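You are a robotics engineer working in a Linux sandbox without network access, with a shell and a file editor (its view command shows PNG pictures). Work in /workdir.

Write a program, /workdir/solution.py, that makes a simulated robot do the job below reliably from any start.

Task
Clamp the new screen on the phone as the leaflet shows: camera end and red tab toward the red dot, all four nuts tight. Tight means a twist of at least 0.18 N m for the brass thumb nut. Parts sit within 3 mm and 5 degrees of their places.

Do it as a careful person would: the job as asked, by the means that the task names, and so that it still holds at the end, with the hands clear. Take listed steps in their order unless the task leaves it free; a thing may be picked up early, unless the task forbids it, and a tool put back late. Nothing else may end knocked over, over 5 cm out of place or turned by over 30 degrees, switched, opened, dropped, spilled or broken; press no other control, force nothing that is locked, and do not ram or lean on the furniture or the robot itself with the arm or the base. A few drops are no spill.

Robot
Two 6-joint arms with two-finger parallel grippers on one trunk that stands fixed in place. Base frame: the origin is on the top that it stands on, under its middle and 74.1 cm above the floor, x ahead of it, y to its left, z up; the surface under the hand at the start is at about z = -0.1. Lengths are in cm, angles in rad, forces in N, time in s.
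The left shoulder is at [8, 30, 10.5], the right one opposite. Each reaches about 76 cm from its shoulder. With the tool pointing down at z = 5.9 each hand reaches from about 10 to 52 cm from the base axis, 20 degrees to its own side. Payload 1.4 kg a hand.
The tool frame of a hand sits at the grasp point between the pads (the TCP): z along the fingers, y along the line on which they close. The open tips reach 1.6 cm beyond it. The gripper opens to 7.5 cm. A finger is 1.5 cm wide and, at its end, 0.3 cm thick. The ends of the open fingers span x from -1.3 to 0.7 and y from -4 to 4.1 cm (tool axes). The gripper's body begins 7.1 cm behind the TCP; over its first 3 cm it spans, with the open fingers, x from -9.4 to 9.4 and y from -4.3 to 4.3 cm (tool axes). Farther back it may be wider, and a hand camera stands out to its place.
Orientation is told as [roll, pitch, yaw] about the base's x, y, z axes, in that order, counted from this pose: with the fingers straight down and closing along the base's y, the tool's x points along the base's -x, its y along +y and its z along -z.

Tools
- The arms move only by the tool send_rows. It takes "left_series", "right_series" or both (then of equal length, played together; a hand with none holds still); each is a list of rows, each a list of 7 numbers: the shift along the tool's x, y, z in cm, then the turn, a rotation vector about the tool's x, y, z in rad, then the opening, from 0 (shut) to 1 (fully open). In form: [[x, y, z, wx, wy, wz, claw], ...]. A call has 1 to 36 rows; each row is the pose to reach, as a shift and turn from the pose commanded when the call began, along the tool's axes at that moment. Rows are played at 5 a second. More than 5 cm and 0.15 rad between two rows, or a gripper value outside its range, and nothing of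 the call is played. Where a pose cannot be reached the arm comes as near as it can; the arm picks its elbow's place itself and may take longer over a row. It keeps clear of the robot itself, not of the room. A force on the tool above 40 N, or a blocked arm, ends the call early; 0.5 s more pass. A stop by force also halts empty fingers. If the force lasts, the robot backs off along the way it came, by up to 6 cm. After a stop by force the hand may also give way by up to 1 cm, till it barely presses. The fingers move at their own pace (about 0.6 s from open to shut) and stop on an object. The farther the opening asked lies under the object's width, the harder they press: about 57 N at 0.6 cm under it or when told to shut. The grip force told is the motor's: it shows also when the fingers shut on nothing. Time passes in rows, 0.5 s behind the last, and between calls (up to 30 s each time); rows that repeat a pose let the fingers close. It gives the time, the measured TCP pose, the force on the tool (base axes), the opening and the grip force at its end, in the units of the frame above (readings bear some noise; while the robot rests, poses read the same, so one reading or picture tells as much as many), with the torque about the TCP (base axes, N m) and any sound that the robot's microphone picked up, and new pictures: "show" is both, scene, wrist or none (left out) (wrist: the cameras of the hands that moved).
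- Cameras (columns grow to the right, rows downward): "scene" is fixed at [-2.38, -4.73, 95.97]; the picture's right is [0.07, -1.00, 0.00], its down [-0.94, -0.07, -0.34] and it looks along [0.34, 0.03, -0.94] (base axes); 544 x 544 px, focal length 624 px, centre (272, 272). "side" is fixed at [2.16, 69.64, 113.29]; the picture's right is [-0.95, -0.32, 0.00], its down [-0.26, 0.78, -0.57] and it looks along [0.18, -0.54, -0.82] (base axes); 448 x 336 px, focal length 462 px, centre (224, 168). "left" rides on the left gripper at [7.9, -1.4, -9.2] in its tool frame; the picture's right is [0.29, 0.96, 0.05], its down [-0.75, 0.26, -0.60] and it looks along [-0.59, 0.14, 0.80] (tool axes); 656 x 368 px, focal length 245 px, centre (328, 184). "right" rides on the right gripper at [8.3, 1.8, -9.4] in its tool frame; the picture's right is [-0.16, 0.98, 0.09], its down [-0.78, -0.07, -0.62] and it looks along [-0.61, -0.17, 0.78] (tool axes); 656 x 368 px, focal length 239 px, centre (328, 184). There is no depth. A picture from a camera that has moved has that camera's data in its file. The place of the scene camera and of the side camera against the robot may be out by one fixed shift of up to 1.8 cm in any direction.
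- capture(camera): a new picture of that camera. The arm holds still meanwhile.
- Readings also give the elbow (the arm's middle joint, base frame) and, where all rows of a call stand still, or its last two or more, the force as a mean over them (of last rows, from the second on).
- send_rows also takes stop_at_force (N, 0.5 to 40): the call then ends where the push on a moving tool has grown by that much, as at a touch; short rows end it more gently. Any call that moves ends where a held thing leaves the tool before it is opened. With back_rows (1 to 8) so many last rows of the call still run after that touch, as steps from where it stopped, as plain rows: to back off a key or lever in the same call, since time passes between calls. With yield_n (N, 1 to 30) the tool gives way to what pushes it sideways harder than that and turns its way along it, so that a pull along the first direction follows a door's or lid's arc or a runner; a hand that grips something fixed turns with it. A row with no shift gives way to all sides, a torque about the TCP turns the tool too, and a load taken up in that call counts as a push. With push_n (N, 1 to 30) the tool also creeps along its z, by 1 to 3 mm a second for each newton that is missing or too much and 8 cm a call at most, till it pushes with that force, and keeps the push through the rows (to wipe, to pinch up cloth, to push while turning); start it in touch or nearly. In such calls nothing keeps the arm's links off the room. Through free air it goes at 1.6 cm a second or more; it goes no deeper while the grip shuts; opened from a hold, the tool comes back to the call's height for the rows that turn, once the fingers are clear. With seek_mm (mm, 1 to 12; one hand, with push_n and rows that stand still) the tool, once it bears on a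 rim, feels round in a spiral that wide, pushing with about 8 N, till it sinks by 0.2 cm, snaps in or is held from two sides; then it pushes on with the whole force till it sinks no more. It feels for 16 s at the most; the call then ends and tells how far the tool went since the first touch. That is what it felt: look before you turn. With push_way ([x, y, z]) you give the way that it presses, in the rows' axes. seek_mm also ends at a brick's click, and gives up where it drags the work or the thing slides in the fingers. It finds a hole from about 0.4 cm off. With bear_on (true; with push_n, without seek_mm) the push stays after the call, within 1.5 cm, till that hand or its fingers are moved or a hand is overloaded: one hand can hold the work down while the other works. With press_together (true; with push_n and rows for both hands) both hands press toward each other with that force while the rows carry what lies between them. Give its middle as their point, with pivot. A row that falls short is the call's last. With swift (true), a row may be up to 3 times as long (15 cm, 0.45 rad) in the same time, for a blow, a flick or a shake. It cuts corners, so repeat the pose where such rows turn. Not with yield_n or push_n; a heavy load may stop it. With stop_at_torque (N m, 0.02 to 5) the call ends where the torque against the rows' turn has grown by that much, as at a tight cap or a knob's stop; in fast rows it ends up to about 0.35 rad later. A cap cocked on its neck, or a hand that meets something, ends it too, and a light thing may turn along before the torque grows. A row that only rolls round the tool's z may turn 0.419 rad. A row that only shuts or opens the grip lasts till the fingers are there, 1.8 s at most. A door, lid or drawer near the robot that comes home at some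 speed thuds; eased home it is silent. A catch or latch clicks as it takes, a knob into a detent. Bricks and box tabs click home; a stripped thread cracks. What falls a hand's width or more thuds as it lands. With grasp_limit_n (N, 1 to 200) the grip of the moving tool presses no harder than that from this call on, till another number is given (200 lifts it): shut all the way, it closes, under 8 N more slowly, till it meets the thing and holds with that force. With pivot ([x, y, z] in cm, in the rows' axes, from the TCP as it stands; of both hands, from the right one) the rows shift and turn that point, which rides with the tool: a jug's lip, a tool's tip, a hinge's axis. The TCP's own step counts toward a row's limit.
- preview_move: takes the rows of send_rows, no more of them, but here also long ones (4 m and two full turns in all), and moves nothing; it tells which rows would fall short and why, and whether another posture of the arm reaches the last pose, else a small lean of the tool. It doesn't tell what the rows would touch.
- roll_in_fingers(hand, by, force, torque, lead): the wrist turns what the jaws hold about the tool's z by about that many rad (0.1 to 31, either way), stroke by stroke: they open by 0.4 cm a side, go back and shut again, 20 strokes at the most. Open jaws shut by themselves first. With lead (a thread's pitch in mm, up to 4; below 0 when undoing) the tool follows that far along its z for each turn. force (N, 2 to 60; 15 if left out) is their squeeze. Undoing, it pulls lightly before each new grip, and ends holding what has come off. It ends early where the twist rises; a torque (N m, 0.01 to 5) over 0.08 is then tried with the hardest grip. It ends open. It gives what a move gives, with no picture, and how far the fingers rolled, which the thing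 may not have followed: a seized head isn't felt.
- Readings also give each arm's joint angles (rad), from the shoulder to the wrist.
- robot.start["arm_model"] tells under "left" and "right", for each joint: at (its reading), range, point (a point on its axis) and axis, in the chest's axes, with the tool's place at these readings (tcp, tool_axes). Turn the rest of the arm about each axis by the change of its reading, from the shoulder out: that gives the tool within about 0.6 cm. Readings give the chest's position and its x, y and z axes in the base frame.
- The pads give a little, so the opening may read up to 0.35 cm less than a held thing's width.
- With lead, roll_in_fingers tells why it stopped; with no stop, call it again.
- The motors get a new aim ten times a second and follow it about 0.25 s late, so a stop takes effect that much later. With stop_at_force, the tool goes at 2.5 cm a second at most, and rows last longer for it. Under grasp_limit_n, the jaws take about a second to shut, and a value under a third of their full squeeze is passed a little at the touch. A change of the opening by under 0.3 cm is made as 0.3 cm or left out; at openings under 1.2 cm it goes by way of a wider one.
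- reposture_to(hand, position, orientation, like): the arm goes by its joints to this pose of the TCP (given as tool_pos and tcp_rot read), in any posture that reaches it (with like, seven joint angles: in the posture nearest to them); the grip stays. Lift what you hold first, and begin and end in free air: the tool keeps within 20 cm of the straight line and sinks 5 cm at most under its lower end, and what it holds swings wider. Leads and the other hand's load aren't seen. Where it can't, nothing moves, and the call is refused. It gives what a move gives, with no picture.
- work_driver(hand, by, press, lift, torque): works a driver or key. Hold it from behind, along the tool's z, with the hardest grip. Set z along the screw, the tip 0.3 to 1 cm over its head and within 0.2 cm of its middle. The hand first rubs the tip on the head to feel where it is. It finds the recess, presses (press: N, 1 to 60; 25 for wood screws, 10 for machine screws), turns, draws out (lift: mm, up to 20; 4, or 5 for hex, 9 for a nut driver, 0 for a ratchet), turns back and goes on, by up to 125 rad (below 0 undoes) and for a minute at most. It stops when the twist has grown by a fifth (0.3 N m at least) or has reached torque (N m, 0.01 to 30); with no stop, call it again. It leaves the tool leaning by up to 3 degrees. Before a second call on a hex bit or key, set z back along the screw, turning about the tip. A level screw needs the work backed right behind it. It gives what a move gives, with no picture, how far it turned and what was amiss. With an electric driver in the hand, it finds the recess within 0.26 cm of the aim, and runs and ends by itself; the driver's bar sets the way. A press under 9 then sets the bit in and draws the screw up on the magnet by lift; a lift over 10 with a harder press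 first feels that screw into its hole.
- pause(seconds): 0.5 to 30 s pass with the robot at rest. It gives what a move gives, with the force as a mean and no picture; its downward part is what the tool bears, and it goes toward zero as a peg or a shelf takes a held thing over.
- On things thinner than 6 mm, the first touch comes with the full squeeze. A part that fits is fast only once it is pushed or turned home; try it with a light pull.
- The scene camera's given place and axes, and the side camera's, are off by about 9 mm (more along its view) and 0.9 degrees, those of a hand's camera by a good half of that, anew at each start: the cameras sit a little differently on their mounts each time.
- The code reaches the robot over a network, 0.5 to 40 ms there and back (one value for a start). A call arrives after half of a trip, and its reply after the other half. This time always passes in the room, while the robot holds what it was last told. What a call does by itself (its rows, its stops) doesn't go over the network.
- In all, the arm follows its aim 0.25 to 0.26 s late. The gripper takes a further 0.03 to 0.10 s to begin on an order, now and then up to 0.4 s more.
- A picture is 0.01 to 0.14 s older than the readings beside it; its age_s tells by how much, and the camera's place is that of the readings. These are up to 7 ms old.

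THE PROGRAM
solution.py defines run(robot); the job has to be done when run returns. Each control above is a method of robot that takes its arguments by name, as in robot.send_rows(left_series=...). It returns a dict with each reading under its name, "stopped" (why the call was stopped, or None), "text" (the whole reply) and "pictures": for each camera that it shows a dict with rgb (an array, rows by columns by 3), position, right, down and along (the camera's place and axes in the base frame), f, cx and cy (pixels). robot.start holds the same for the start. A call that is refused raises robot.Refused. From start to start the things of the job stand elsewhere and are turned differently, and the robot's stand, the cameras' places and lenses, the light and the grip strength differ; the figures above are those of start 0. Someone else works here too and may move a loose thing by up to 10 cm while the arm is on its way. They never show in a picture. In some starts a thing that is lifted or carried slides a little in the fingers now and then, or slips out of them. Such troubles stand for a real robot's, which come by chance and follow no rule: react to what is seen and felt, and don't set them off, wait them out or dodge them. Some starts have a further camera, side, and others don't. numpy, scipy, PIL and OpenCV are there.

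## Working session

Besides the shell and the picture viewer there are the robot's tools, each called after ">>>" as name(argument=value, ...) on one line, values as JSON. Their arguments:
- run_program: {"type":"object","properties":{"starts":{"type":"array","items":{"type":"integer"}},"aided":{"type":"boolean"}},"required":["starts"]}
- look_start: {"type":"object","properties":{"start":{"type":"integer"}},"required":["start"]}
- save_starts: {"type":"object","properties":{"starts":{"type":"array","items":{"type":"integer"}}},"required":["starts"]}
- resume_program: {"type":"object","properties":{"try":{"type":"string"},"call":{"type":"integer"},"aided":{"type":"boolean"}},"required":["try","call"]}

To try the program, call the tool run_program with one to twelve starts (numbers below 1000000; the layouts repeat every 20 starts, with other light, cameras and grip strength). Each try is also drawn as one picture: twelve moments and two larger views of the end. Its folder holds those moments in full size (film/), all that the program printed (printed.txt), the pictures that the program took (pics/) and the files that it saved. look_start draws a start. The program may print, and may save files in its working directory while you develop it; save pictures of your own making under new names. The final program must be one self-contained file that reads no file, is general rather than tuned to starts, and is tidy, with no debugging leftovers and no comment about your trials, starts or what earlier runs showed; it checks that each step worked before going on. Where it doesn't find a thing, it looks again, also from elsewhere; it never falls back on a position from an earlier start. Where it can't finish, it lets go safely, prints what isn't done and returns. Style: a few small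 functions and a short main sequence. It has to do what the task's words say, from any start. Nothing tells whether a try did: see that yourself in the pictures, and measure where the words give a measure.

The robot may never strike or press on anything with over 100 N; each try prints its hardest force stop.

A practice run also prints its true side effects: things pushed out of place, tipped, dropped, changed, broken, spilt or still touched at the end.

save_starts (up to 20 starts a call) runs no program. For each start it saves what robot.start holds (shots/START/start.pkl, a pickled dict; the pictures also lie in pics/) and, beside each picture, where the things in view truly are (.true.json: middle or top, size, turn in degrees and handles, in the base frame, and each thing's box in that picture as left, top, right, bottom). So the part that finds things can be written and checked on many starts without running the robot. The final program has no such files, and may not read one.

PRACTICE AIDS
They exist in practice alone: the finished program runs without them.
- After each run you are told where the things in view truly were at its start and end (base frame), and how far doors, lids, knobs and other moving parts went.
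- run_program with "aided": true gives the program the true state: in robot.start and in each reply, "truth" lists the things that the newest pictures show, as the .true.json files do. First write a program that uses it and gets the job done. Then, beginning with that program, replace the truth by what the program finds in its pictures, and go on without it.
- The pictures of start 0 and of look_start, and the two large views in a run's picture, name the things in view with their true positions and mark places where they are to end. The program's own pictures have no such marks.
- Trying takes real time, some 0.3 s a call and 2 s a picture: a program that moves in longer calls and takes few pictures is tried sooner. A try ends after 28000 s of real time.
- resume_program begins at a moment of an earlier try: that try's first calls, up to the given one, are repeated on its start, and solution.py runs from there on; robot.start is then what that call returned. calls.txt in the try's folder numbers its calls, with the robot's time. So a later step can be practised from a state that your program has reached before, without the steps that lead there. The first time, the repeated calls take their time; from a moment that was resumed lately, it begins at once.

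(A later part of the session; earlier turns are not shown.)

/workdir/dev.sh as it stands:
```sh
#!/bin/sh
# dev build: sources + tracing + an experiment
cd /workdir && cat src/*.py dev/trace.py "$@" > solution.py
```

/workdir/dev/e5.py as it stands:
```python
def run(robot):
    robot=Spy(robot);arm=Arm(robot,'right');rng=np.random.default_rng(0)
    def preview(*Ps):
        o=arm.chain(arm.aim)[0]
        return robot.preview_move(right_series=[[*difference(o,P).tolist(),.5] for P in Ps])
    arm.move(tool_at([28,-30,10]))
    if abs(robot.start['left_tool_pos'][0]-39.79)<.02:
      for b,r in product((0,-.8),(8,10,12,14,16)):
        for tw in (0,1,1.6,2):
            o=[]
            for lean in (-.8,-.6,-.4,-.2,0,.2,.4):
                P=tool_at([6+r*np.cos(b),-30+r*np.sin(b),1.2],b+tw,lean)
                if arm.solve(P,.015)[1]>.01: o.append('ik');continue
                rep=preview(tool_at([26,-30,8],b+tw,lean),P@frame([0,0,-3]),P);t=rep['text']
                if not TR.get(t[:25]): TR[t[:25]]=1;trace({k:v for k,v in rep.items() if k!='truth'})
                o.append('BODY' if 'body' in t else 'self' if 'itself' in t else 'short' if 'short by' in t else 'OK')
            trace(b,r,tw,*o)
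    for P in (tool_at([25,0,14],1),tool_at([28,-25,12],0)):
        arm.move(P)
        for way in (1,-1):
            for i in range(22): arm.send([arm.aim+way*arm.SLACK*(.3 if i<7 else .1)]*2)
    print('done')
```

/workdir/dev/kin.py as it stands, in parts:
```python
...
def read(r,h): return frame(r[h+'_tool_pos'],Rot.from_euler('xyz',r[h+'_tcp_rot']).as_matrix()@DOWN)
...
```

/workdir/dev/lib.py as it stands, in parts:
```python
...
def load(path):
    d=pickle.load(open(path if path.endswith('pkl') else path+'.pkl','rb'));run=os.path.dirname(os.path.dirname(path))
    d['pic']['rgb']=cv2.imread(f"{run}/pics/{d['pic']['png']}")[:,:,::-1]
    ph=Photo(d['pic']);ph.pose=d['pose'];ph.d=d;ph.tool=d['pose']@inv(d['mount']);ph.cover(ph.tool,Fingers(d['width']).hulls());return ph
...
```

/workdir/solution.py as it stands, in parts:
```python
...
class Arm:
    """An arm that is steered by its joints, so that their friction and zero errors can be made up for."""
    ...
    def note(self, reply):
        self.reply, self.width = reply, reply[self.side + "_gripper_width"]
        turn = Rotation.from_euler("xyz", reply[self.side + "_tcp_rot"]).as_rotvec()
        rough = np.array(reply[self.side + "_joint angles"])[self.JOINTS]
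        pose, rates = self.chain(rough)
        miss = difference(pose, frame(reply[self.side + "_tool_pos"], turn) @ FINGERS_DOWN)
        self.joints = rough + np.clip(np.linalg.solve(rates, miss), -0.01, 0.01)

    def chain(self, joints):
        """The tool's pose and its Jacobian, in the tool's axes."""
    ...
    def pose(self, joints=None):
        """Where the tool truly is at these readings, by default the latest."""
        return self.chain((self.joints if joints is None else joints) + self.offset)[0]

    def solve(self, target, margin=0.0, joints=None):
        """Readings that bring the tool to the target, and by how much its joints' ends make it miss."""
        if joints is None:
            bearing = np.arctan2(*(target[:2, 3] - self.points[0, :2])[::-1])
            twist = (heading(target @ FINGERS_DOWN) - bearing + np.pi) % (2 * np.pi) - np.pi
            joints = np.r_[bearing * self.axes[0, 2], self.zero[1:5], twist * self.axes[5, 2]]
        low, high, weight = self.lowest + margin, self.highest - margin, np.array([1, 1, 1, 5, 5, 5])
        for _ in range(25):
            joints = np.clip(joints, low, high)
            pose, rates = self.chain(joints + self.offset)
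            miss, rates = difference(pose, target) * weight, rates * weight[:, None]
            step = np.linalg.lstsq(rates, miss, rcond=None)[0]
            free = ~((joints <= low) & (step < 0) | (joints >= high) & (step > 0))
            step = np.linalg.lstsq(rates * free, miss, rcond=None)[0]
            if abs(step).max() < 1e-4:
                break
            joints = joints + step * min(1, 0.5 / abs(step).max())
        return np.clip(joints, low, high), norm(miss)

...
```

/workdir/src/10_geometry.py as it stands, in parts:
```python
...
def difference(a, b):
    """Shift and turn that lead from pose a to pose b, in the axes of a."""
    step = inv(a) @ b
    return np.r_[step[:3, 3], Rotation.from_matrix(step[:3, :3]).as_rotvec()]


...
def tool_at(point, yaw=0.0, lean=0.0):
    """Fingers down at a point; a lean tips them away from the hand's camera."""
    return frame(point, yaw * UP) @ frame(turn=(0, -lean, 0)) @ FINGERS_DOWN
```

>>> run_program(starts=[0,24], aided=true)

```text
start 0: the program ran to its end; ended at 89 s after 361 calls; force stops 0; side effects: none; picture: runs/009_start0/film.png
truly, at the start (base frame, cm): press base middle [24.8, 5.1, 2.5], turned -131.0 degrees; screenless phone middle [24.7, 23.9, 1.7], turned -179.0 degrees; red-tabbed screen middle [22.8, 32.3, 1.5], turned -166.0 degrees; orange press pad middle [42.3, 21.8, 0.3], turned -59.0 degrees; press plate middle [43.1, 4.3, 1.3], turned -94.0 degrees; white stop sleeve middle [19.5, -18.3, 1.1], turned 99.0 degrees; white stop sleeve middle [36.3, -24.1, 1.1], turned 125.0 degrees; white stop sleeve middle [27.9, -14.1, 1.1], turned -25.0 degrees; white stop sleeve middle [49.7, -13.3, 1.1], turned 177.0 degrees; brass thumb nut middle [36.5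, -11.2, 0.5], turned 141.0 degrees; brass thumb nut middle [44.7, -13.9, 0.5], turned 37.0 degrees; brass thumb nut middle [61.8, -15.3, 0.5], turned 41.0 degrees; brass thumb nut middle [44.7, -9.6, 0.5], turned 28.0 degrees; screen press leaflet middle [60.7, 11.3, 12.9], turned -77.0 degrees; lamp lens middle [35.3, 64.7, 0.4], turned -79.0 degrees
truly, at the end (base frame, cm): press base middle [24.8, 5.1, 2.5], turned -131.0 degrees; screenless phone middle [24.7, 23.9, 1.7], turned -179.0 degrees; red-tabbed screen middle [22.8, 32.3, 1.5], turned -166.0 degrees; orange press pad middle [42.3, 21.8, 0.3], turned -59.0 degrees; press plate middle [43.1, 4.3, 1.3], turned -94.0 degrees; white stop sleeve middle [19.5, -18.3, 1.1], turned 99.0 degrees; white stop sleeve middle [36.3, -24.1, 1.1], turned 125.0 degrees; white stop sleeve middle [27.9, -14.1, 1.1], turned -25.0 degrees; white stop sleeve middle [49.7, -13.3, 1.1], turned 177.0 degrees; brass thumb nut middle [36.5, -11.2, 0.5], turned 141.0 degrees; brass thumb nut middle [44.7, -13.9, 0.5], turned 37.0 degrees; brass thumb nut middle [61.8, -15.3, 0.5], turned 41.0 degrees; brass thumb nut middle [44.7, -9.6, 0.5], turned 28.0 degrees; screen press leaflet middle [60.7, 11.3, 12.9], turned -77.0 degrees; lamp lens middle [35.3, 64.7, 0.4], turned -79.0 degrees
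done

start 24: the program ran to its end; ended at 90 s after 91 calls; force stops 0; side effects: none; picture: runs/009_start24/film.png
truly, at the start (base frame, cm): press base middle [18.8, 11.7, 1.9], turned 155.0 degrees; screenless phone middle [26.7, 25.3, 1.0], turned 172.0 degrees; red-tabbed screen middle [27.3, 34.0, 0.8], turned 164.0 degrees; orange press pad middle [36.6, 28.0, -0.3], turned -92.0 degrees; press plate middle [40.6, 6.9, 0.7], turned -93.0 degrees; white stop sleeve middle [32.8, -0.5, 0.4], turned -89.0 degrees; white stop sleeve middle [15.4, -8.2, 0.4], turned 61.0 degrees; white stop sleeve middle [28.5, -9.2, 0.4], turned -157.0 degrees; white stop sleeve middle [22.3, -10.5, 0.4], turned 89.0 degrees; brass thumb nut middle [30.2, -16.6, -0.2], turned -91.0 degrees; brass thumb nut middle [38.5, -5.9, -0.2], turned 18.0 degrees; brass thumb nut middle [27.2, -4.9, -0.2], turned 44.0 degrees; brass thumb nut middle [33.8, -11.7, -0.2], turned 31.0 degrees; green button middle [35.7, 45.5, -0.3], turned -91.0 degrees; torch block middle [36.4, 50.6, 0.0], turned 144.0 degrees; corner guard middle [24.1, 47.4, 0.2], turned -92.0 degrees
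truly, at the end (base frame, cm): press base middle [18.8, 11.7, 1.9], turned 155.0 degrees; screenless phone middle [26.7, 25.3, 1.0], turned 172.0 degrees; red-tabbed screen middle [27.3, 34.0, 0.8], turned 164.0 degrees; orange press pad middle [36.6, 28.0, -0.3], turned -92.0 degrees; press plate middle [40.6, 6.9, 0.7], turned -93.0 degrees; white stop sleeve middle [32.8, -0.5, 0.4], turned -89.0 degrees; white stop sleeve middle [15.4, -8.2, 0.4], turned 61.0 degrees; white stop sleeve middle [28.5, -9.2, 0.4], turned -157.0 degrees; white stop sleeve middle [22.3, -10.5, 0.4], turned 89.0 degrees; brass thumb nut middle [30.2, -16.6, -0.2], turned -91.0 degrees; brass thumb nut middle [38.5, -5.9, -0.2], turned 18.0 degrees; brass thumb nut middle [27.2, -4.9, -0.2], turned 44.0 degrees; brass thumb nut middle [33.8, -11.7, -0.2], turned 31.0 degrees; green button middle [35.7, 45.5, -0.3], turned -91.0 degrees; torch block middle [36.4, 50.6, 0.0], turned 144.0 degrees; corner guard middle [24.1, 47.4, 0.2], turned -92.0 degrees
done
```

```bash
cd /workdir && grep -v "  mv " runs/009_start0/trace.txt | cut -c1-600 | sed 's/^\[[0-9 s]*\]//'; cat >> dev/lib.py <<'E'
def moves(run):
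    out=[];f=open(f'/workdir/runs/{run}/moves.pkl','rb')
    while 1:
        try: out.append(pickle.load(f))
        except EOFError: return out
E
cat > dev/t16.py <<'E'
from lib import *
np.set_printoptions(precision=1,linewidth=250)
for run in ('009_start0','009_start24'):
    M=moves(run);lag=np.array([m[2]-m[3] for m in M]);q=np.array([m[3] for m in M])
    tau=np.array([m[6][1].T@np.r_[np.array(m[4])@m[6][0][:3,:3]/100,np.array(m[5])@m[6][0][:3,:3]] for m in M])
    for j in range(6):
        k=np.polyfit(lag[:,j],tau[:,j],1);print(j,k.round(2).tolist(),'res mrad',(np.std(tau[:,j]-np.polyval(k,lag[:,j]))/k[0]*1e3).round(1))
    if run[-1]=='4':
      for j in range(6): print('dq',j,(np.diff(q[1:46,j])*1e3).round(1).tolist());print('  lag',(lag[2:46,j]*1e3).round().astype(int).tolist())
E
cd dev; python3 t16.py
```

```text
 {'stopped': None, 'text': 'right hand would fall short: row 1, 2 (row 1: joint 4 at its end (1 is at the shoulder); short by 0.9 cm and 0.314 rad; another posture of the arm reaches the last pose)', 'right hand would fall short': 'row 1, 2 (row 1: joint 4 at its end (1 is at the shoulder); short by 0.9 cm and 0.314 rad; another posture of the arm reaches the last pose)', 'pictures': {}}
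 0 8 0 short short BODY BODY BODY BODY BODY
 0 8 1 BODY BODY BODY BODY BODY BODY BODY
 0 8 1.6 BODY BODY BODY BODY BODY BODY BODY
 0 8 2 BODY BODY BODY BODY BODY BODY ik
 0 10 0 short short BODY BODY BODY BODY BODY
 {'stopped': None, 'text': 'every row is in reach', 'every row is in reach': '', 'pictures': {}}
 0 10 1 OK BODY BODY BODY BODY BODY BODY
 0 10 1.6 BODY BODY BODY BODY BODY BODY BODY
 0 10 2 BODY BODY BODY BODY BODY BODY ik
 0 12 0 short short OK BODY BODY BODY BODY
 0 12 1 OK OK OK OK OK BODY BODY
 0 12 1.6 OK OK BODY BODY BODY BODY BODY
 0 12 2 BODY BODY BODY BODY BODY BODY ik
 0 14 0 short short OK BODY BODY BODY BODY
 0 14 1 OK OK OK OK OK OK BODY
 0 14 1.6 OK OK OK OK OK OK OK
 0 14 2 BODY BODY BODY BODY BODY BODY ik
 0 16 0 short short OK OK BODY BODY BODY
 0 16 1 OK OK OK OK OK OK OK
 0 16 1.6 OK OK OK OK OK OK OK
 0 16 2 OK OK OK OK OK OK ik
 -0.8 8 0 short BODY BODY BODY BODY BODY BODY
 -0.8 8 1 short short BODY BODY BODY BODY BODY
 -0.8 8 1.6 short BODY BODY BODY BODY BODY BODY
 -0.8 8 2 BODY BODY BODY BODY BODY BODY ik
 -0.8 10 0 short OK BODY BODY BODY BODY BODY
 -0.8 10 1 short short BODY BODY BODY BODY BODY
 -0.8 10 1.6 short BODY BODY BODY BODY BODY BODY
 -0.8 10 2 BODY BODY BODY BODY BODY BODY ik
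 -0.8 12 0 short OK OK BODY BODY BODY BODY
 -0.8 12 1 short short OK OK BODY BODY BODY
 -0.8 12 1.6 short OK BODY BODY BODY BODY BODY
 -0.8 12 2 BODY BODY BODY BODY BODY BODY ik
 -0.8 14 0 short OK OK BODY BODY BODY BODY
 -0.8 14 1 short short OK OK OK BODY BODY
 -0.8 14 1.6 short OK OK OK OK OK BODY
 -0.8 14 2 OK OK OK BODY BODY BODY ik
 -0.8 16 0 short OK OK OK BODY BODY BODY
 -0.8 16 1 short short OK OK OK OK BODY
 -0.8 16 1.6 short OK OK OK OK OK OK
 -0.8 16 2 OK OK OK OK OK OK ik
0 [-22.92, -0.05] res mrad -7.3
1 [-14.65, 0.18] res mrad -21.3
2 [-24.79, -0.02] res mrad -20.1
3 [20.3, 0.09] res mrad 19.2
4 [5.29, -0.0] res mrad 17.7
5 [-5.71, -0.02] res mrad -7.0
0 [-21.83, -0.03] res mrad -6.4
1 [-16.69, 0.08] res mrad -17.2
2 [-28.92, -0.1] res mrad -15.4
3 [14.0, -0.13] res mrad 23.0
4 [4.5, 0.01] res mrad 21.4
5 [-5.35, -0.02] res mrad -7.4
dq 0 [1.0, 0.1, 0.4, 0.5, 4.8, 1.4, 2.7, 2.7, -0.1, -0.1, 0.4, 1.5, 1.0, 0.0, 3.3, 0.2, -0.2, 0.6, 0.5, 0.9, 1.2, 0.1, -0.5, -0.5, -0.3, -3.1, -0.2, -1.3, -0.3, 0.0, -0.9, -0.8, 0.9, -0.1, -1.5, 0.2, 0.2, -0.2, 0.3, -0.7, 0.3, -3.0, 0.5, -1.4]
  lag [4, 6, 8, 10, 7, 8, 8, 6, 7, 8, 8, 8, 8, 8, 6, 6, 7, 8, 8, 8, 7, 8, 6, 4, 2, 3, 1, -1, -3, -3, -3, -3, -5, -6, -5, -6, -7, -8, -9, -9, -10, -8, -9, -8]
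dq 1 [10.3, 0.4, 1.2, 13.2, 1.1, 13.5, -0.3, 6.1, -1.7, 2.1, 2.2, 2.4, 1.5, 2.4, 1.4, 6.3, 0.3, 1.5, 1.1, 0.2, 5.9, 0.4, 0.1, 0.4, -2.3, 0.6, -1.9, 0.8, -1.2, 0.0, 1.3, -2.1, 0.2, -0.4, 1.2, -0.8, -8.1, -0.4, -3.3, 1.7, -0.7, -1.6, -1.4, -5.7]
  lag [14, 20, 26, 19, 25, 18, 25, 21, 25, 25, 25, 25, 26, 25, 26, 22, 24, 25, 26, 28, 24, 26, 19, 12, 8, 1, -4, -11, -17, -19, -22, -23, -25, -27, -30, -32, -26, -28, -26, -30, -32, -32, -33, -30]
dq 2 [-2.2, -0.6, 3.9, 0.4, -1.0, 0.5, 6.2, -3.0, 8.9, -2.4, 3.6, 0.0, -0.7, -1.7, 0.5, 2.1, 3.4, 0.6, 2.4, 3.6, -2.1, -0.6, -0.6, -1.4, 2.8, -1.8, 1.7, -1.3, -0.3, 0.0, -5.1, -0.9, -2.6, 0.6, -12.4, -3.0, -1.0, 0.8, -0.3, -2.3, 1.1, 0.1, -0.4, -2.7]
  lag [-13, -8, -8, -4, 1, 5, 3, 7, 0, 3, 1, 3, 5, 8, 9, 8, 6, 7, 6, 4, 7, 9, 5, 3, -4, -7, -13, -15, -19, -21, -17, -18, -16, -18, -7, -6, -6, -8, -9, -9, -11, -12, -14, -12]
dq 3 [0.9, 0.2, -2.1, 0.5, 1.0, -1.0, -0.9, 2.9, -2.2, 2.4, -2.7, -0.3, 1.2, 1.3, -0.9, -1.3, -0.7, 2.0, -1.4, -0.8, 2.4, 0.2, 0.4, 1.1, -2.5, 1.1, -1.8, 0.5, -0.6, 0.0, 2.7, -3.1, -0.6, -0.2, 2.0, -1.2, -0.9, 0.6, -1.5, 2.5, -0.4, -0.6, -1.2, 0.3]
  lag [26, 29, 31, 31, 30, 31, 32, 29, 31, 28, 31, 31, 30, 29, 30, 31, 32, 30, 31, 32, 30, 29, 25, 21, 20, 15, 13, 9, 6, 5, 1, 3, 2, 1, -2, -2, -3, -4, -4, -8, -9, -9, -9, -11]
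dq 4 [4.9, 0.0, 2.0, 4.8, 9.0, 1.8, 3.0, 1.9, 1.0, -1.1, 0.7, 4.0, -0.1, 2.0, 0.0, -0.4, 0.9, 1.8, 1.9, 0.9, 1.6, -0.0, 0.0, -0.1, 0.1, -0.9, 0.1, 0.0, 0.1, 0.0, -4.0, -1.7, 1.0, 0.0, -2.7, 1.2, -1.8, -0.0, 0.2, -2.0, 0.1, -6.8, 0.0, -2.8]
  lag [10, 13, 15, 14, 8, 10, 11, 10, 10, 13, 13, 10, 12, 11, 12, 14, 14, 13, 13, 13, 12, 14, 10, 7, 3, 0, -3, -7, -11, -12, -9, -9, -11, -12, -11, -13, -12, -14, -15, -14, -15, -10, -11, -9]
dq 5 [-1.0, 0.1, 0.4, 0.5, -0.2, 1.4, -1.3, 1.7, -1.1, 1.9, 6.4, -0.5, 1.0, 0.0, -0.7, 4.2, -0.2, 1.6, 0.5, 0.9, 3.2, 0.1, -0.5, 1.5, -0.3, -1.1, -0.2, -0.3, -0.3, 0.0, 1.1, -2.8, 0.9, -0.1, -0.5, -0.8, 1.2, -0.2, -1.7, -2.7, -1.7, -5.0, 0.5, -4.4]
  lag [-9, -6, -3, 1, 4, 7, 11, 11, 13, 13, 7, 9, 9, 11, 12, 9, 11, 10, 11, 11, 9, 10, 7, 2, -1, -4, -7, -10, -14, -15, -17, -15, -18, -19, -19, -20, -22, -23, -23, -21, -21, -17, -19, -15]
```

```bash
cd /workdir/dev && cat > t17.py <<'E'
from lib import *
class R: pass
D=[];E=[]
for s in range(40):
    r=R();r.start=pickle.load(open(f'../shots/{s}/start.pkl','rb'))
    for side in('left','right'):
        a=Arm(r,side);rough=np.array(r.start[side+'_joint angles'])[a.JOINTS]
        D.append(np.r_[rough-a.zero,difference(a.chain(a.zero)[0],a.pose())])
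print(np.std(D,0)*1e3);print(r.start['pictures']['left']['position'],r.start['pictures']['left']['right'],r.start['chest position'])
print(r.start['text'][:1500])
E
python3 t17.py; ls ../runs/006_start5 ../runs/005_start5; cat e2.py | head -50
```

```text
[ 0.543  0.631  0.595  0.592  0.562  0.628 10.862  9.999 11.163  0.526  0.592  0.625]
[31.69 27.64 19.88] [-0.22   0.974 -0.056] [-0.01, 0.01, 10.51]
t: 0.0
left_tool_pos: [39.83, 29.36, 10.78]
left_tcp_rot: [-0.014, 0.01, 0.005]
left_ft_force: [-0.5, -0.2, 0.1]
left_torque: [-0.01, 0.0, 0.02]
left_gripper_width: 7.5
left_grasp_force: 0.0
left_joint angles: [0.01, 0.44, 0.0, 1.356, 1.356, 1.557, 0.016]
left_elbow: [19.2, 29.91, 34.4]
right_tool_pos: [39.78, -29.34, 12.1]
right_tcp_rot: [0.015, 0.023, 0.004]
right_ft_force: [0.3, 0.5, -0.1]
right_torque: [0.0, -0.04, 0.01]
right_gripper_width: 7.5
right_grasp_force: 0.0
right_joint angles: [0.01, 0.452, 0.0, 1.288, 1.422, 1.555, 0.007]
right_elbow: [19.49, -29.91, 34.19]
chest position: [-0.01, 0.01, 10.51]
chest axes: [[1.0, 0.0, 0.0], [0.0, 1.0, 0.0], [0.0, 0.0, 1.0]]
../runs/005_start5:
calls.txt
film
film.png
pics
printed.txt
solution.py

../runs/006_start5:
calls.txt
film
film.png
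log.pkl
pics
printed.txt
solution.py
import pickle,os
np.set_printoptions(precision=3,suppress=True,linewidth=170)
class A:
    def __init__(s,robot,h,log):
        s.r=robot;s.h=h;s.c=Chain(robot.start,h);s.cmd=read(robot.start,h);s.q=s.c.ik(s.cmd);s.claw=1;s.log=log
    def play(s,Ts,tag='',show='none',**k):
        for i in range(0,len(Ts),36):
            part=Ts[i:i+36];I=inv(s.cmd)
            rows=[list((I@T)[:3,3])+list(rotvec((I@T)[:3,:3]))+[s.claw] for T in part]
            r=s.r.send_rows(**{s.h+'_series':rows},show=show if i+36>=len(Ts) else 'none',**k);s.cmd=part[-1]
            if r['stopped']: print('STOP',tag,r['text'])
        s.q=s.c.ik(s.cmd,s.q);s.log.append((tag,s.h,s.cmd,r));return r
    def go(s,T,hold=1,**k):
        d=T[:3,3]-s.cmd[:3,3];w=rotvec(T[:3,:3]@s.cmd[:3,:3].T)
        n=int(max(np.linalg.norm(d)/3,np.linalg.norm(w)/.14))+1
        return s.play([frame(s.cmd[:3,3]+d*i/n,rot(w*i/n)@s.cmd[:3,:3]) for i in range(1,n+1)]+[T]*hold,**k)
def run(robot):
    print(os.getcwd(),os.path.exists('/workdir/dev'))
    log=[];B=[t for t in robot.start['truth'] if t['name']=='press base'][0];bx,by,_=B['centre']
    rng=np.random.default_rng(1)
    for h,sg in(('left',1),('right',-1)):
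        a=A(robot,h,log);home=a.cmd
        az=np.degrees(np.arctan2(by-30*sg,bx-6))
        a.play([a.cmd]*2,tag='hold0')
        a.go(down([30,20*sg,12],az/2))
        a.go(down([bx,by,12],az),tag='x')
        q0=a.q.copy()
        sc=np.array([1,1,1,2,1,2])*.004
        for k in list(range(0,15))+list(range(15,-15,-1))+list(range(-15,5)):
            a.play([a.c.fk(q0+sc*k)],tag='stair')
        for i in range(4): a.play([a.cmd]*5,tag='creep')
        for i in range(8):
            a.go(a.c.fk(q0+rng.normal(size=6)*.05),tag='pre')
            a.go(a.c.fk(q0),tag='plain')
            amp=np.array([.02,.04,-.04,.05,.03,.05])
            a.play([a.c.fk(q0+amp*(1-j/16)*np.sin(j*np.pi/2)*(1.3 if i%2 else .9)) for j in range(17)],tag='dither')
        yaw=az
        for i,y in enumerate([0,30,60,90,100,70,40,10,-20,-50,-80,-100,-70,-40,-10,0,0,0]):
            p=np.array([bx,by,0])+[*rng.uniform(-4,4,2),rng.uniform(9,15)]
            a.claw=[1,1,1,.7,1,.4,1,.2,1,0][i%10]
            a.go(down(p,az+y,*rng.uniform(-4,4,2)),hold=3,tag='view',show='wrist')
        a.claw=1
        a.go(down([30,20*sg,12],az/2));a.go(home)
    pickle.dump((robot.start,log),open('log.pkl','wb'))
```

```bash
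cd /workdir && python3 - <<'E'
s=open('/workdir/src/40_arm.py').read()
s=s.replace('''        self.joints = rough + np.clip(np.linalg.solve(rates, miss), -0.01, 0.01)
''','''        weighted = rates.T * np.square([0.055] * 3 + [1] * 3)       # blend the two noisy readings
        self.joints = rough + np.linalg.solve(weighted @ rates + np.eye(6), weighted @ miss)
''')
s=s.replace('''        low, high, weight = self.lowest + margin, self.highest - margin, np.array([1, 1, 1, 5, 5, 5])
''','''        low = self.lowest + margin - np.minimum(self.offset, 0)
        high = self.highest - margin - np.maximum(self.offset, 0)
        weight = np.array([1, 1, 1, 5, 5, 5])
''')
open('/workdir/src/40_arm.py','w').write(s)
s=open('dev/e5.py').read()
s=s.replace("<.02:","<0:").replace("tool_at([25,0,14],1)","tool_at([24,-4,11],1)")
open('dev/e5.py','w').write(s)
E
./dev.sh dev/e5.py; sed -i 's/009_start0/010_start5/; s/009_start24/010_start24/; /k=np.polyfit/d; s/^    for j in range(6):$//; s/if run\[-1\]==.4.:/if 1:/' dev/t16.py
```

```text
(no output)
```

>>> run_program(starts=[5,24], aided=true)

```text
start 5: the program ran to its end; ended at 92 s after 91 calls; force stops 0; side effects: none; picture: runs/010_start5/film.png
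truly, at the start (base frame, cm): press base middle [24.9, 3.8, 2.2], turned 16.0 degrees; screenless phone middle [24.4, 22.9, 1.2], turned -178.0 degrees; red-tabbed screen middle [20.0, 30.7, 1.0], turned -163.0 degrees; orange press pad middle [35.2, 30.2, -0.1], turned -67.0 degrees; press plate middle [42.8, 6.2, 1.0], turned -78.0 degrees; white stop sleeve middle [25.7, -28.3, 0.7], turned -138.0 degrees; white stop sleeve middle [40.4, 17.7, 0.7], turned -92.0 degrees; white stop sleeve middle [39.6, -15.4, 0.7], turned -94.0 degrees; white stop sleeve middle [48.3, -18.2, 0.7], turned 38.0 degrees; brass thumb nut middle [40.5, -22.7, 0.0], turned -53.0 degrees; brass thumb nut middle [19.7, -11.9, 0.0], turned 107.0 degrees; brass thumb nut middle [12.2, -4.1, 0.0], turned 113.0 degrees; brass thumb nut middle [31.0, -4.6, 0.0], turned -174.0 degrees; screen press leaflet middle [59.0, 12.8, 11.7], turned -79.0 degrees; charge gauge middle [20.2, 46.8, 0.7], turned -78.0 degrees; lamp lens middle [38.1, 56.4, -0.1], turned -123.0 degrees
truly, at the end (base frame, cm): press base middle [24.9, 3.8, 2.2], turned 16.0 degrees; screenless phone middle [24.4, 22.9, 1.2], turned -178.0 degrees; red-tabbed screen middle [20.0, 30.7, 1.0], turned -163.0 degrees; orange press pad middle [35.2, 30.2, -0.1], turned -67.0 degrees; press plate middle [42.8, 6.2, 1.0], turned -78.0 degrees; white stop sleeve middle [25.7, -28.3, 0.7], turned -138.0 degrees; white stop sleeve middle [40.4, 17.7, 0.7], turned -92.0 degrees; white stop sleeve middle [39.6, -15.4, 0.7], turned -94.0 degrees; white stop sleeve middle [48.3, -18.2, 0.7], turned 38.0 degrees; brass thumb nut middle [40.5, -22.7, 0.0], turned -53.0 degrees; brass thumb nut middle [19.7, -11.9, 0.0], turned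 107.0 degrees; brass thumb nut middle [12.2, -4.1, 0.0], turned 113.0 degrees; brass thumb nut middle [31.0, -4.6, 0.0], turned -174.0 degrees; screen press leaflet middle [59.0, 12.8, 11.7], turned -79.0 degrees; charge gauge middle [20.2, 46.8, 0.7], turned -78.0 degrees; lamp lens middle [38.1, 56.4, -0.1], turned -123.0 degrees
done

start 24: the program ran to its end; ended at 90 s after 91 calls; force stops 0; side effects: none; picture: runs/010_start24/film.png
truly, at the start (base frame, cm): press base middle [18.8, 11.7, 1.9], turned 155.0 degrees; screenless phone middle [26.7, 25.3, 1.0], turned 172.0 degrees; red-tabbed screen middle [27.3, 34.0, 0.8], turned 164.0 degrees; orange press pad middle [36.6, 28.0, -0.3], turned -92.0 degrees; press plate middle [40.6, 6.9, 0.7], turned -93.0 degrees; white stop sleeve middle [32.8, -0.5, 0.4], turned -89.0 degrees; white stop sleeve middle [15.4, -8.2, 0.4], turned 61.0 degrees; white stop sleeve middle [28.5, -9.2, 0.4], turned -157.0 degrees; white stop sleeve middle [22.3, -10.5, 0.4], turned 89.0 degrees; brass thumb nut middle [30.2, -16.6, -0.2], turned -91.0 degrees; brass thumb nut middle [38.5, -5.9, -0.2], turned 18.0 degrees; brass thumb nut middle [27.2, -4.9, -0.2], turned 44.0 degrees; brass thumb nut middle [33.8, -11.7, -0.2], turned 31.0 degrees; green button middle [35.7, 45.5, -0.3], turned -91.0 degrees; torch block middle [36.4, 50.6, 0.0], turned 144.0 degrees; corner guard middle [24.1, 47.4, 0.2], turned -92.0 degrees
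truly, at the end (base frame, cm): press base middle [18.8, 11.7, 1.9], turned 155.0 degrees; screenless phone middle [26.7, 25.3, 1.0], turned 172.0 degrees; red-tabbed screen middle [27.3, 34.0, 0.8], turned 164.0 degrees; orange press pad middle [36.6, 28.0, -0.3], turned -92.0 degrees; press plate middle [40.6, 6.9, 0.7], turned -93.0 degrees; white stop sleeve middle [32.8, -0.5, 0.4], turned -89.0 degrees; white stop sleeve middle [15.4, -8.2, 0.4], turned 61.0 degrees; white stop sleeve middle [28.5, -9.2, 0.4], turned -157.0 degrees; white stop sleeve middle [22.3, -10.5, 0.4], turned 89.0 degrees; brass thumb nut middle [30.2, -16.6, -0.2], turned -91.0 degrees; brass thumb nut middle [38.5, -5.9, -0.2], turned 18.0 degrees; brass thumb nut middle [27.2, -4.9, -0.2], turned 44.0 degrees; brass thumb nut middle [33.8, -11.7, -0.2], turned 31.0 degrees; green button middle [35.7, 45.5, -0.3], turned -91.0 degrees; torch block middle [36.4, 50.6, 0.0], turned 144.0 degrees; corner guard middle [24.1, 47.4, 0.2], turned -92.0 degrees
done
```

```bash
cd /workdir/dev && python3 t16.py | tr -d ','
```

```text
dq 0 [-0.1 1.6 0.6 3.3 1.9 3.7 1.3 0.2 0.1 3.4 0.3 0.1 0.8 -0.0 1.8 0.1 2.1 -0.1 0.1 2.2 0.7 -0.1 0.0 -1.2 -1.5 -3.7 -0.5 0.2 -0.0 -0.5 0.0 0.1 -0.4 -2.3 -0.6 -0.1 0.3 -0.5 -1.8 0.3 0.2 -3.5 -1.2 0.3]
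  lag [4 4 6 5 6 5 6 6 7 4 5 6 6 6 5 6 5 6 6 5 5 6 4 2 1 3 1 -2 -4 -4 -5 -6 -7 -5 -5 -6 -7 -7 -6 -7 -8 -6 -5 -6]
dq 1 [9.9 1.1 8.1 10.0 0.5 16.0 1.5 0.4 0.4 4.9 -0.3 -0.2 7.2 -0.1 -0.1 10.4 -0.6 0.9 0.0 -0.7 5.7 -0.1 -0.0 0.1 -0.1 -0.5 -0.5 0.4 -0.1 -0.7 0.0 -1.3 -0.3 -6.9 0.0 0.3 -4.7 0.1 -2.0 -6.9 -0.0 -7.1 0.0 -2.8]
  lag [17 22 21 17 24 14 19 21 23 20 23 25 20 22 25 16 19 20 23 26 22 24 18 11 5 -2 -8 -15 -21 -23 -25 -26 -28 -23 -25 -28 -25 -28 -28 -23 -25 -20 -23 -22]
dq 2 [-2.7 0.3 0.3 1.1 0.5 0.2 0.2 0.6 1.1 -0.0 6.7 2.5 -0.6 0.1 -0.0 5.1 -0.3 -0.1 -0.1 4.4 -0.3 0.1 -0.1 -0.1 -0.2 -0.3 0.4 -2.6 -0.4 -0.0 0.0 -0.3 -1.6 -2.0 0.1 -4.6 0.3 -7.0 0.4 -0.2 -0.0 0.1 -0.1 -0.7]
  lag [-14 -10 -6 -3 1 5 9 10 10 12 6 5 7 9 10 6 8 9 11 8 10 11 7 3 -1 -5 -10 -11 -15 -16 -18 -19 -19 -18 -20 -17 -18 -13 -14 -16 -17 -19 -20 -21]
dq 3 [5.0 1.0 2.3 8.5 0.5 7.5 0.4 0.1 0.1 0.5 0.2 -0.3 2.9 0.0 3.1 2.5 1.7 0.1 -0.0 1.1 5.9 0.1 1.6 -0.1 0.1 -0.1 -1.0 1.2 -1.8 -6.3 0.0 -0.2 -0.2 -1.6 -5.1 1.2 -0.9 0.4 -1.0 -0.6 0.5 -4.9 0.5 -0.2]
  lag [9 11 12 8 11 7 10 11 12 13 14 15 13 15 13 11 11 12 13 13 9 10 5 1 -3 -6 -9 -13 -15 -10 -11 -12 -13 -13 -9 -11 -12 -13 -13 -14 -16 -12 -14 -15]
dq 4 [2.7 3.7 6.2 1.7 6.9 1.6 2.9 0.9 -0.0 3.7 0.3 -0.2 3.4 -0.2 5.2 0.5 -0.3 -0.1 -0.1 3.9 0.6 0.0 -0.0 -0.8 -0.2 -0.5 -0.8 -0.1 -0.1 -1.6 0.0 0.4 -0.4 -1.8 0.3 0.0 -0.5 -1.4 -3.5 0.8 0.2 -4.1 -0.3 -0.2]
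  lag [15 15 12 14 11 13 14 14 15 13 14 15 13 14 10 11 13 14 15 13 13 14 11 8 5 1 -1 -5 -8 -8 -9 -11 -11 -11 -12 -14 -14 -14 -12 -14 -15 -12 -13 -14]
dq 5 [-0.0 -0.2 0.9 -0.3 0.4 -0.1 1.1 0.1 0.1 0.2 -0.9 0.6 4.9 -0.9 1.3 -1.4 1.0 0.5 2.0 -0.5 3.4 -0.1 0.0 -0.6 0.3 -0.8 -0.3 0.1 -3.0 0.7 0.0 -1.4 -1.7 1.8 -2.4 -0.1 0.2 -3.3 -1.9 -1.8 -1.4 0.2 0.5 0.2]
  lag [-14 -10 -8 -4 -1 3 6 7 8 9 11 12 8 10 10 12 13 13 13 14 12 13 10 7 3 0 -3 -7 -8 -10 -11 -11 -10 -13 -12 -13 -14 -12 -12 -11 -11 -12 -14 -15]
dq 0 [0.0 2.9 0.8 3.2 4.4 3.1 0.4 4.5 -0.2 -0.2 2.8 -0.1 0.3 -0.5 0.5 0.3 -0.2 3.0 -0.2 -0.4 1.4 0.2 -0.3 -0.2 -1.7 -0.1 -2.0 -1.5 -1.3 1.1 -1.2 -0.0 0.5 -0.7 0.1 0.3 -0.1 -1.1 -0.2 -0.4 -0.3 0.1 -4.4 -0.1]
  lag [9 8 10 9 7 6 8 5 6 7 5 5 6 7 8 8 9 7 8 9 8 9 7 5 4 2 1 0 -1 -3 -2 -3 -4 -4 -5 -6 -7 -7 -7 -8 -8 -9 -6 -6]
dq 1 [3.1 5.7 4.6 6.8 4.7 7.8 4.7 9.9 -0.2 0.6 1.6 -0.1 3.6 3.7 4.8 -0.1 0.0 -0.1 4.0 0.0 9.8 -0.6 0.2 -0.7 -0.4 -1.4 0.5 -0.2 -0.6 -2.8 -0.9 0.2 -1.3 -2.3 -1.7 -0.9 -1.1 -3.2 -3.5 -8.5 0.6 -0.1 -0.7 -0.5]
  lag [19 20 22 22 24 22 24 17 19 20 21 23 22 20 18 20 22 25 23 25 17 20 13 8 1 -4 -11 -17 -23 -23 -24 -26 -27 -27 -28 -29 -30 -29 -28 -21 -24 -26 -28 -30]
dq 2 [-2.2 -0.2 0.7 -0.6 -0.0 0.5 0.6 -0.6 9.3 0.0 -0.1 0.1 -0.2 0.7 -0.4 -0.1 0.3 6.3 -0.2 -0.0 1.1 0.2 0.1 -0.5 0.3 0.2 -0.1 -0.3 -0.1 -0.2 0.1 0.1 -0.5 -2.5 -0.0 -2.8 -2.2 -2.0 -0.3 -1.2 -8.2 -0.2 0.5 -0.5]
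  lag [-14 -10 -6 -1 3 7 10 12 5 6 7 9 10 11 13 14 15 10 12 13 14 15 11 7 2 -2 -6 -10 -14 -15 -17 -18 -19 -18 -19 -18 -17 -17 -18 -18 -11 -12 -14 -15]
dq 3 [4.5 3.1 1.9 2.1 2.3 7.2 0.3 6.6 -0.3 0.4 3.8 0.1 2.5 3.3 -0.3 0.1 -0.0 0.5 4.5 0.0 4.7 0.1 0.4 -0.3 0.4 -0.6 -0.4 0.2 -0.4 0.9 -0.6 -0.1 -2.3 0.3 -2.8 0.5 -2.0 -0.3 0.0 -7.0 -0.5 0.1 -0.2 -0.5]
  lag [15 15 17 18 20 16 19 14 16 16 14 15 14 12 13 14 15 16 13 14 10 12 8 4 0 -3 -6 -10 -13 -15 -16 -17 -16 -17 -15 -17 -16 -17 -18 -13 -13 -15 -16 -16]
dq 4 [0.1 4.1 0.8 8.6 3.6 3.6 0.6 5.0 0.0 3.2 0.6 0.0 -0.4 0.1 -0.0 -0.1 0.6 6.3 0.0 -0.2 3.9 -0.1 -0.0 0.1 0.0 0.0 0.0 0.0 -1.7 1.2 -5.2 -0.0 -1.9 -1.4 -0.3 -1.3 -1.8 -1.8 -1.5 0.3 -0.2 -0.0 -5.4 -0.5]
  lag [13 12 15 10 10 10 13 9 11 9 9 11 12 13 14 16 16 11 12 14 11 12 9 5 1 -2 -6 -9 -11 -14 -10 -11 -10 -10 -11 -11 -10 -10 -9 -11 -12 -13 -9 -9]
dq 5 [0.0 -0.0 0.5 0.6 0.7 -0.5 0.2 0.3 0.4 3.9 0.3 -0.1 3.7 -0.7 -0.2 0.1 -0.1 0.0 4.4 0.8 -0.3 0.1 1.8 -0.1 -0.3 -0.0 -0.0 0.3 -1.6 1.5 -1.5 0.0 -0.8 -1.4 -0.9 -0.9 -3.0 -1.5 -0.1 -3.8 0.4 0.1 -0.7 -0.1]
  lag [-9 -6 -2 1 4 8 11 12 13 10 11 12 10 12 13 14 15 17 13 14 15 16 11 7 4 1 -3 -7 -9 -11 -11 -12 -13 -13 -13 -13 -11 -11 -12 -10 -11 -12 -13 -14]
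```

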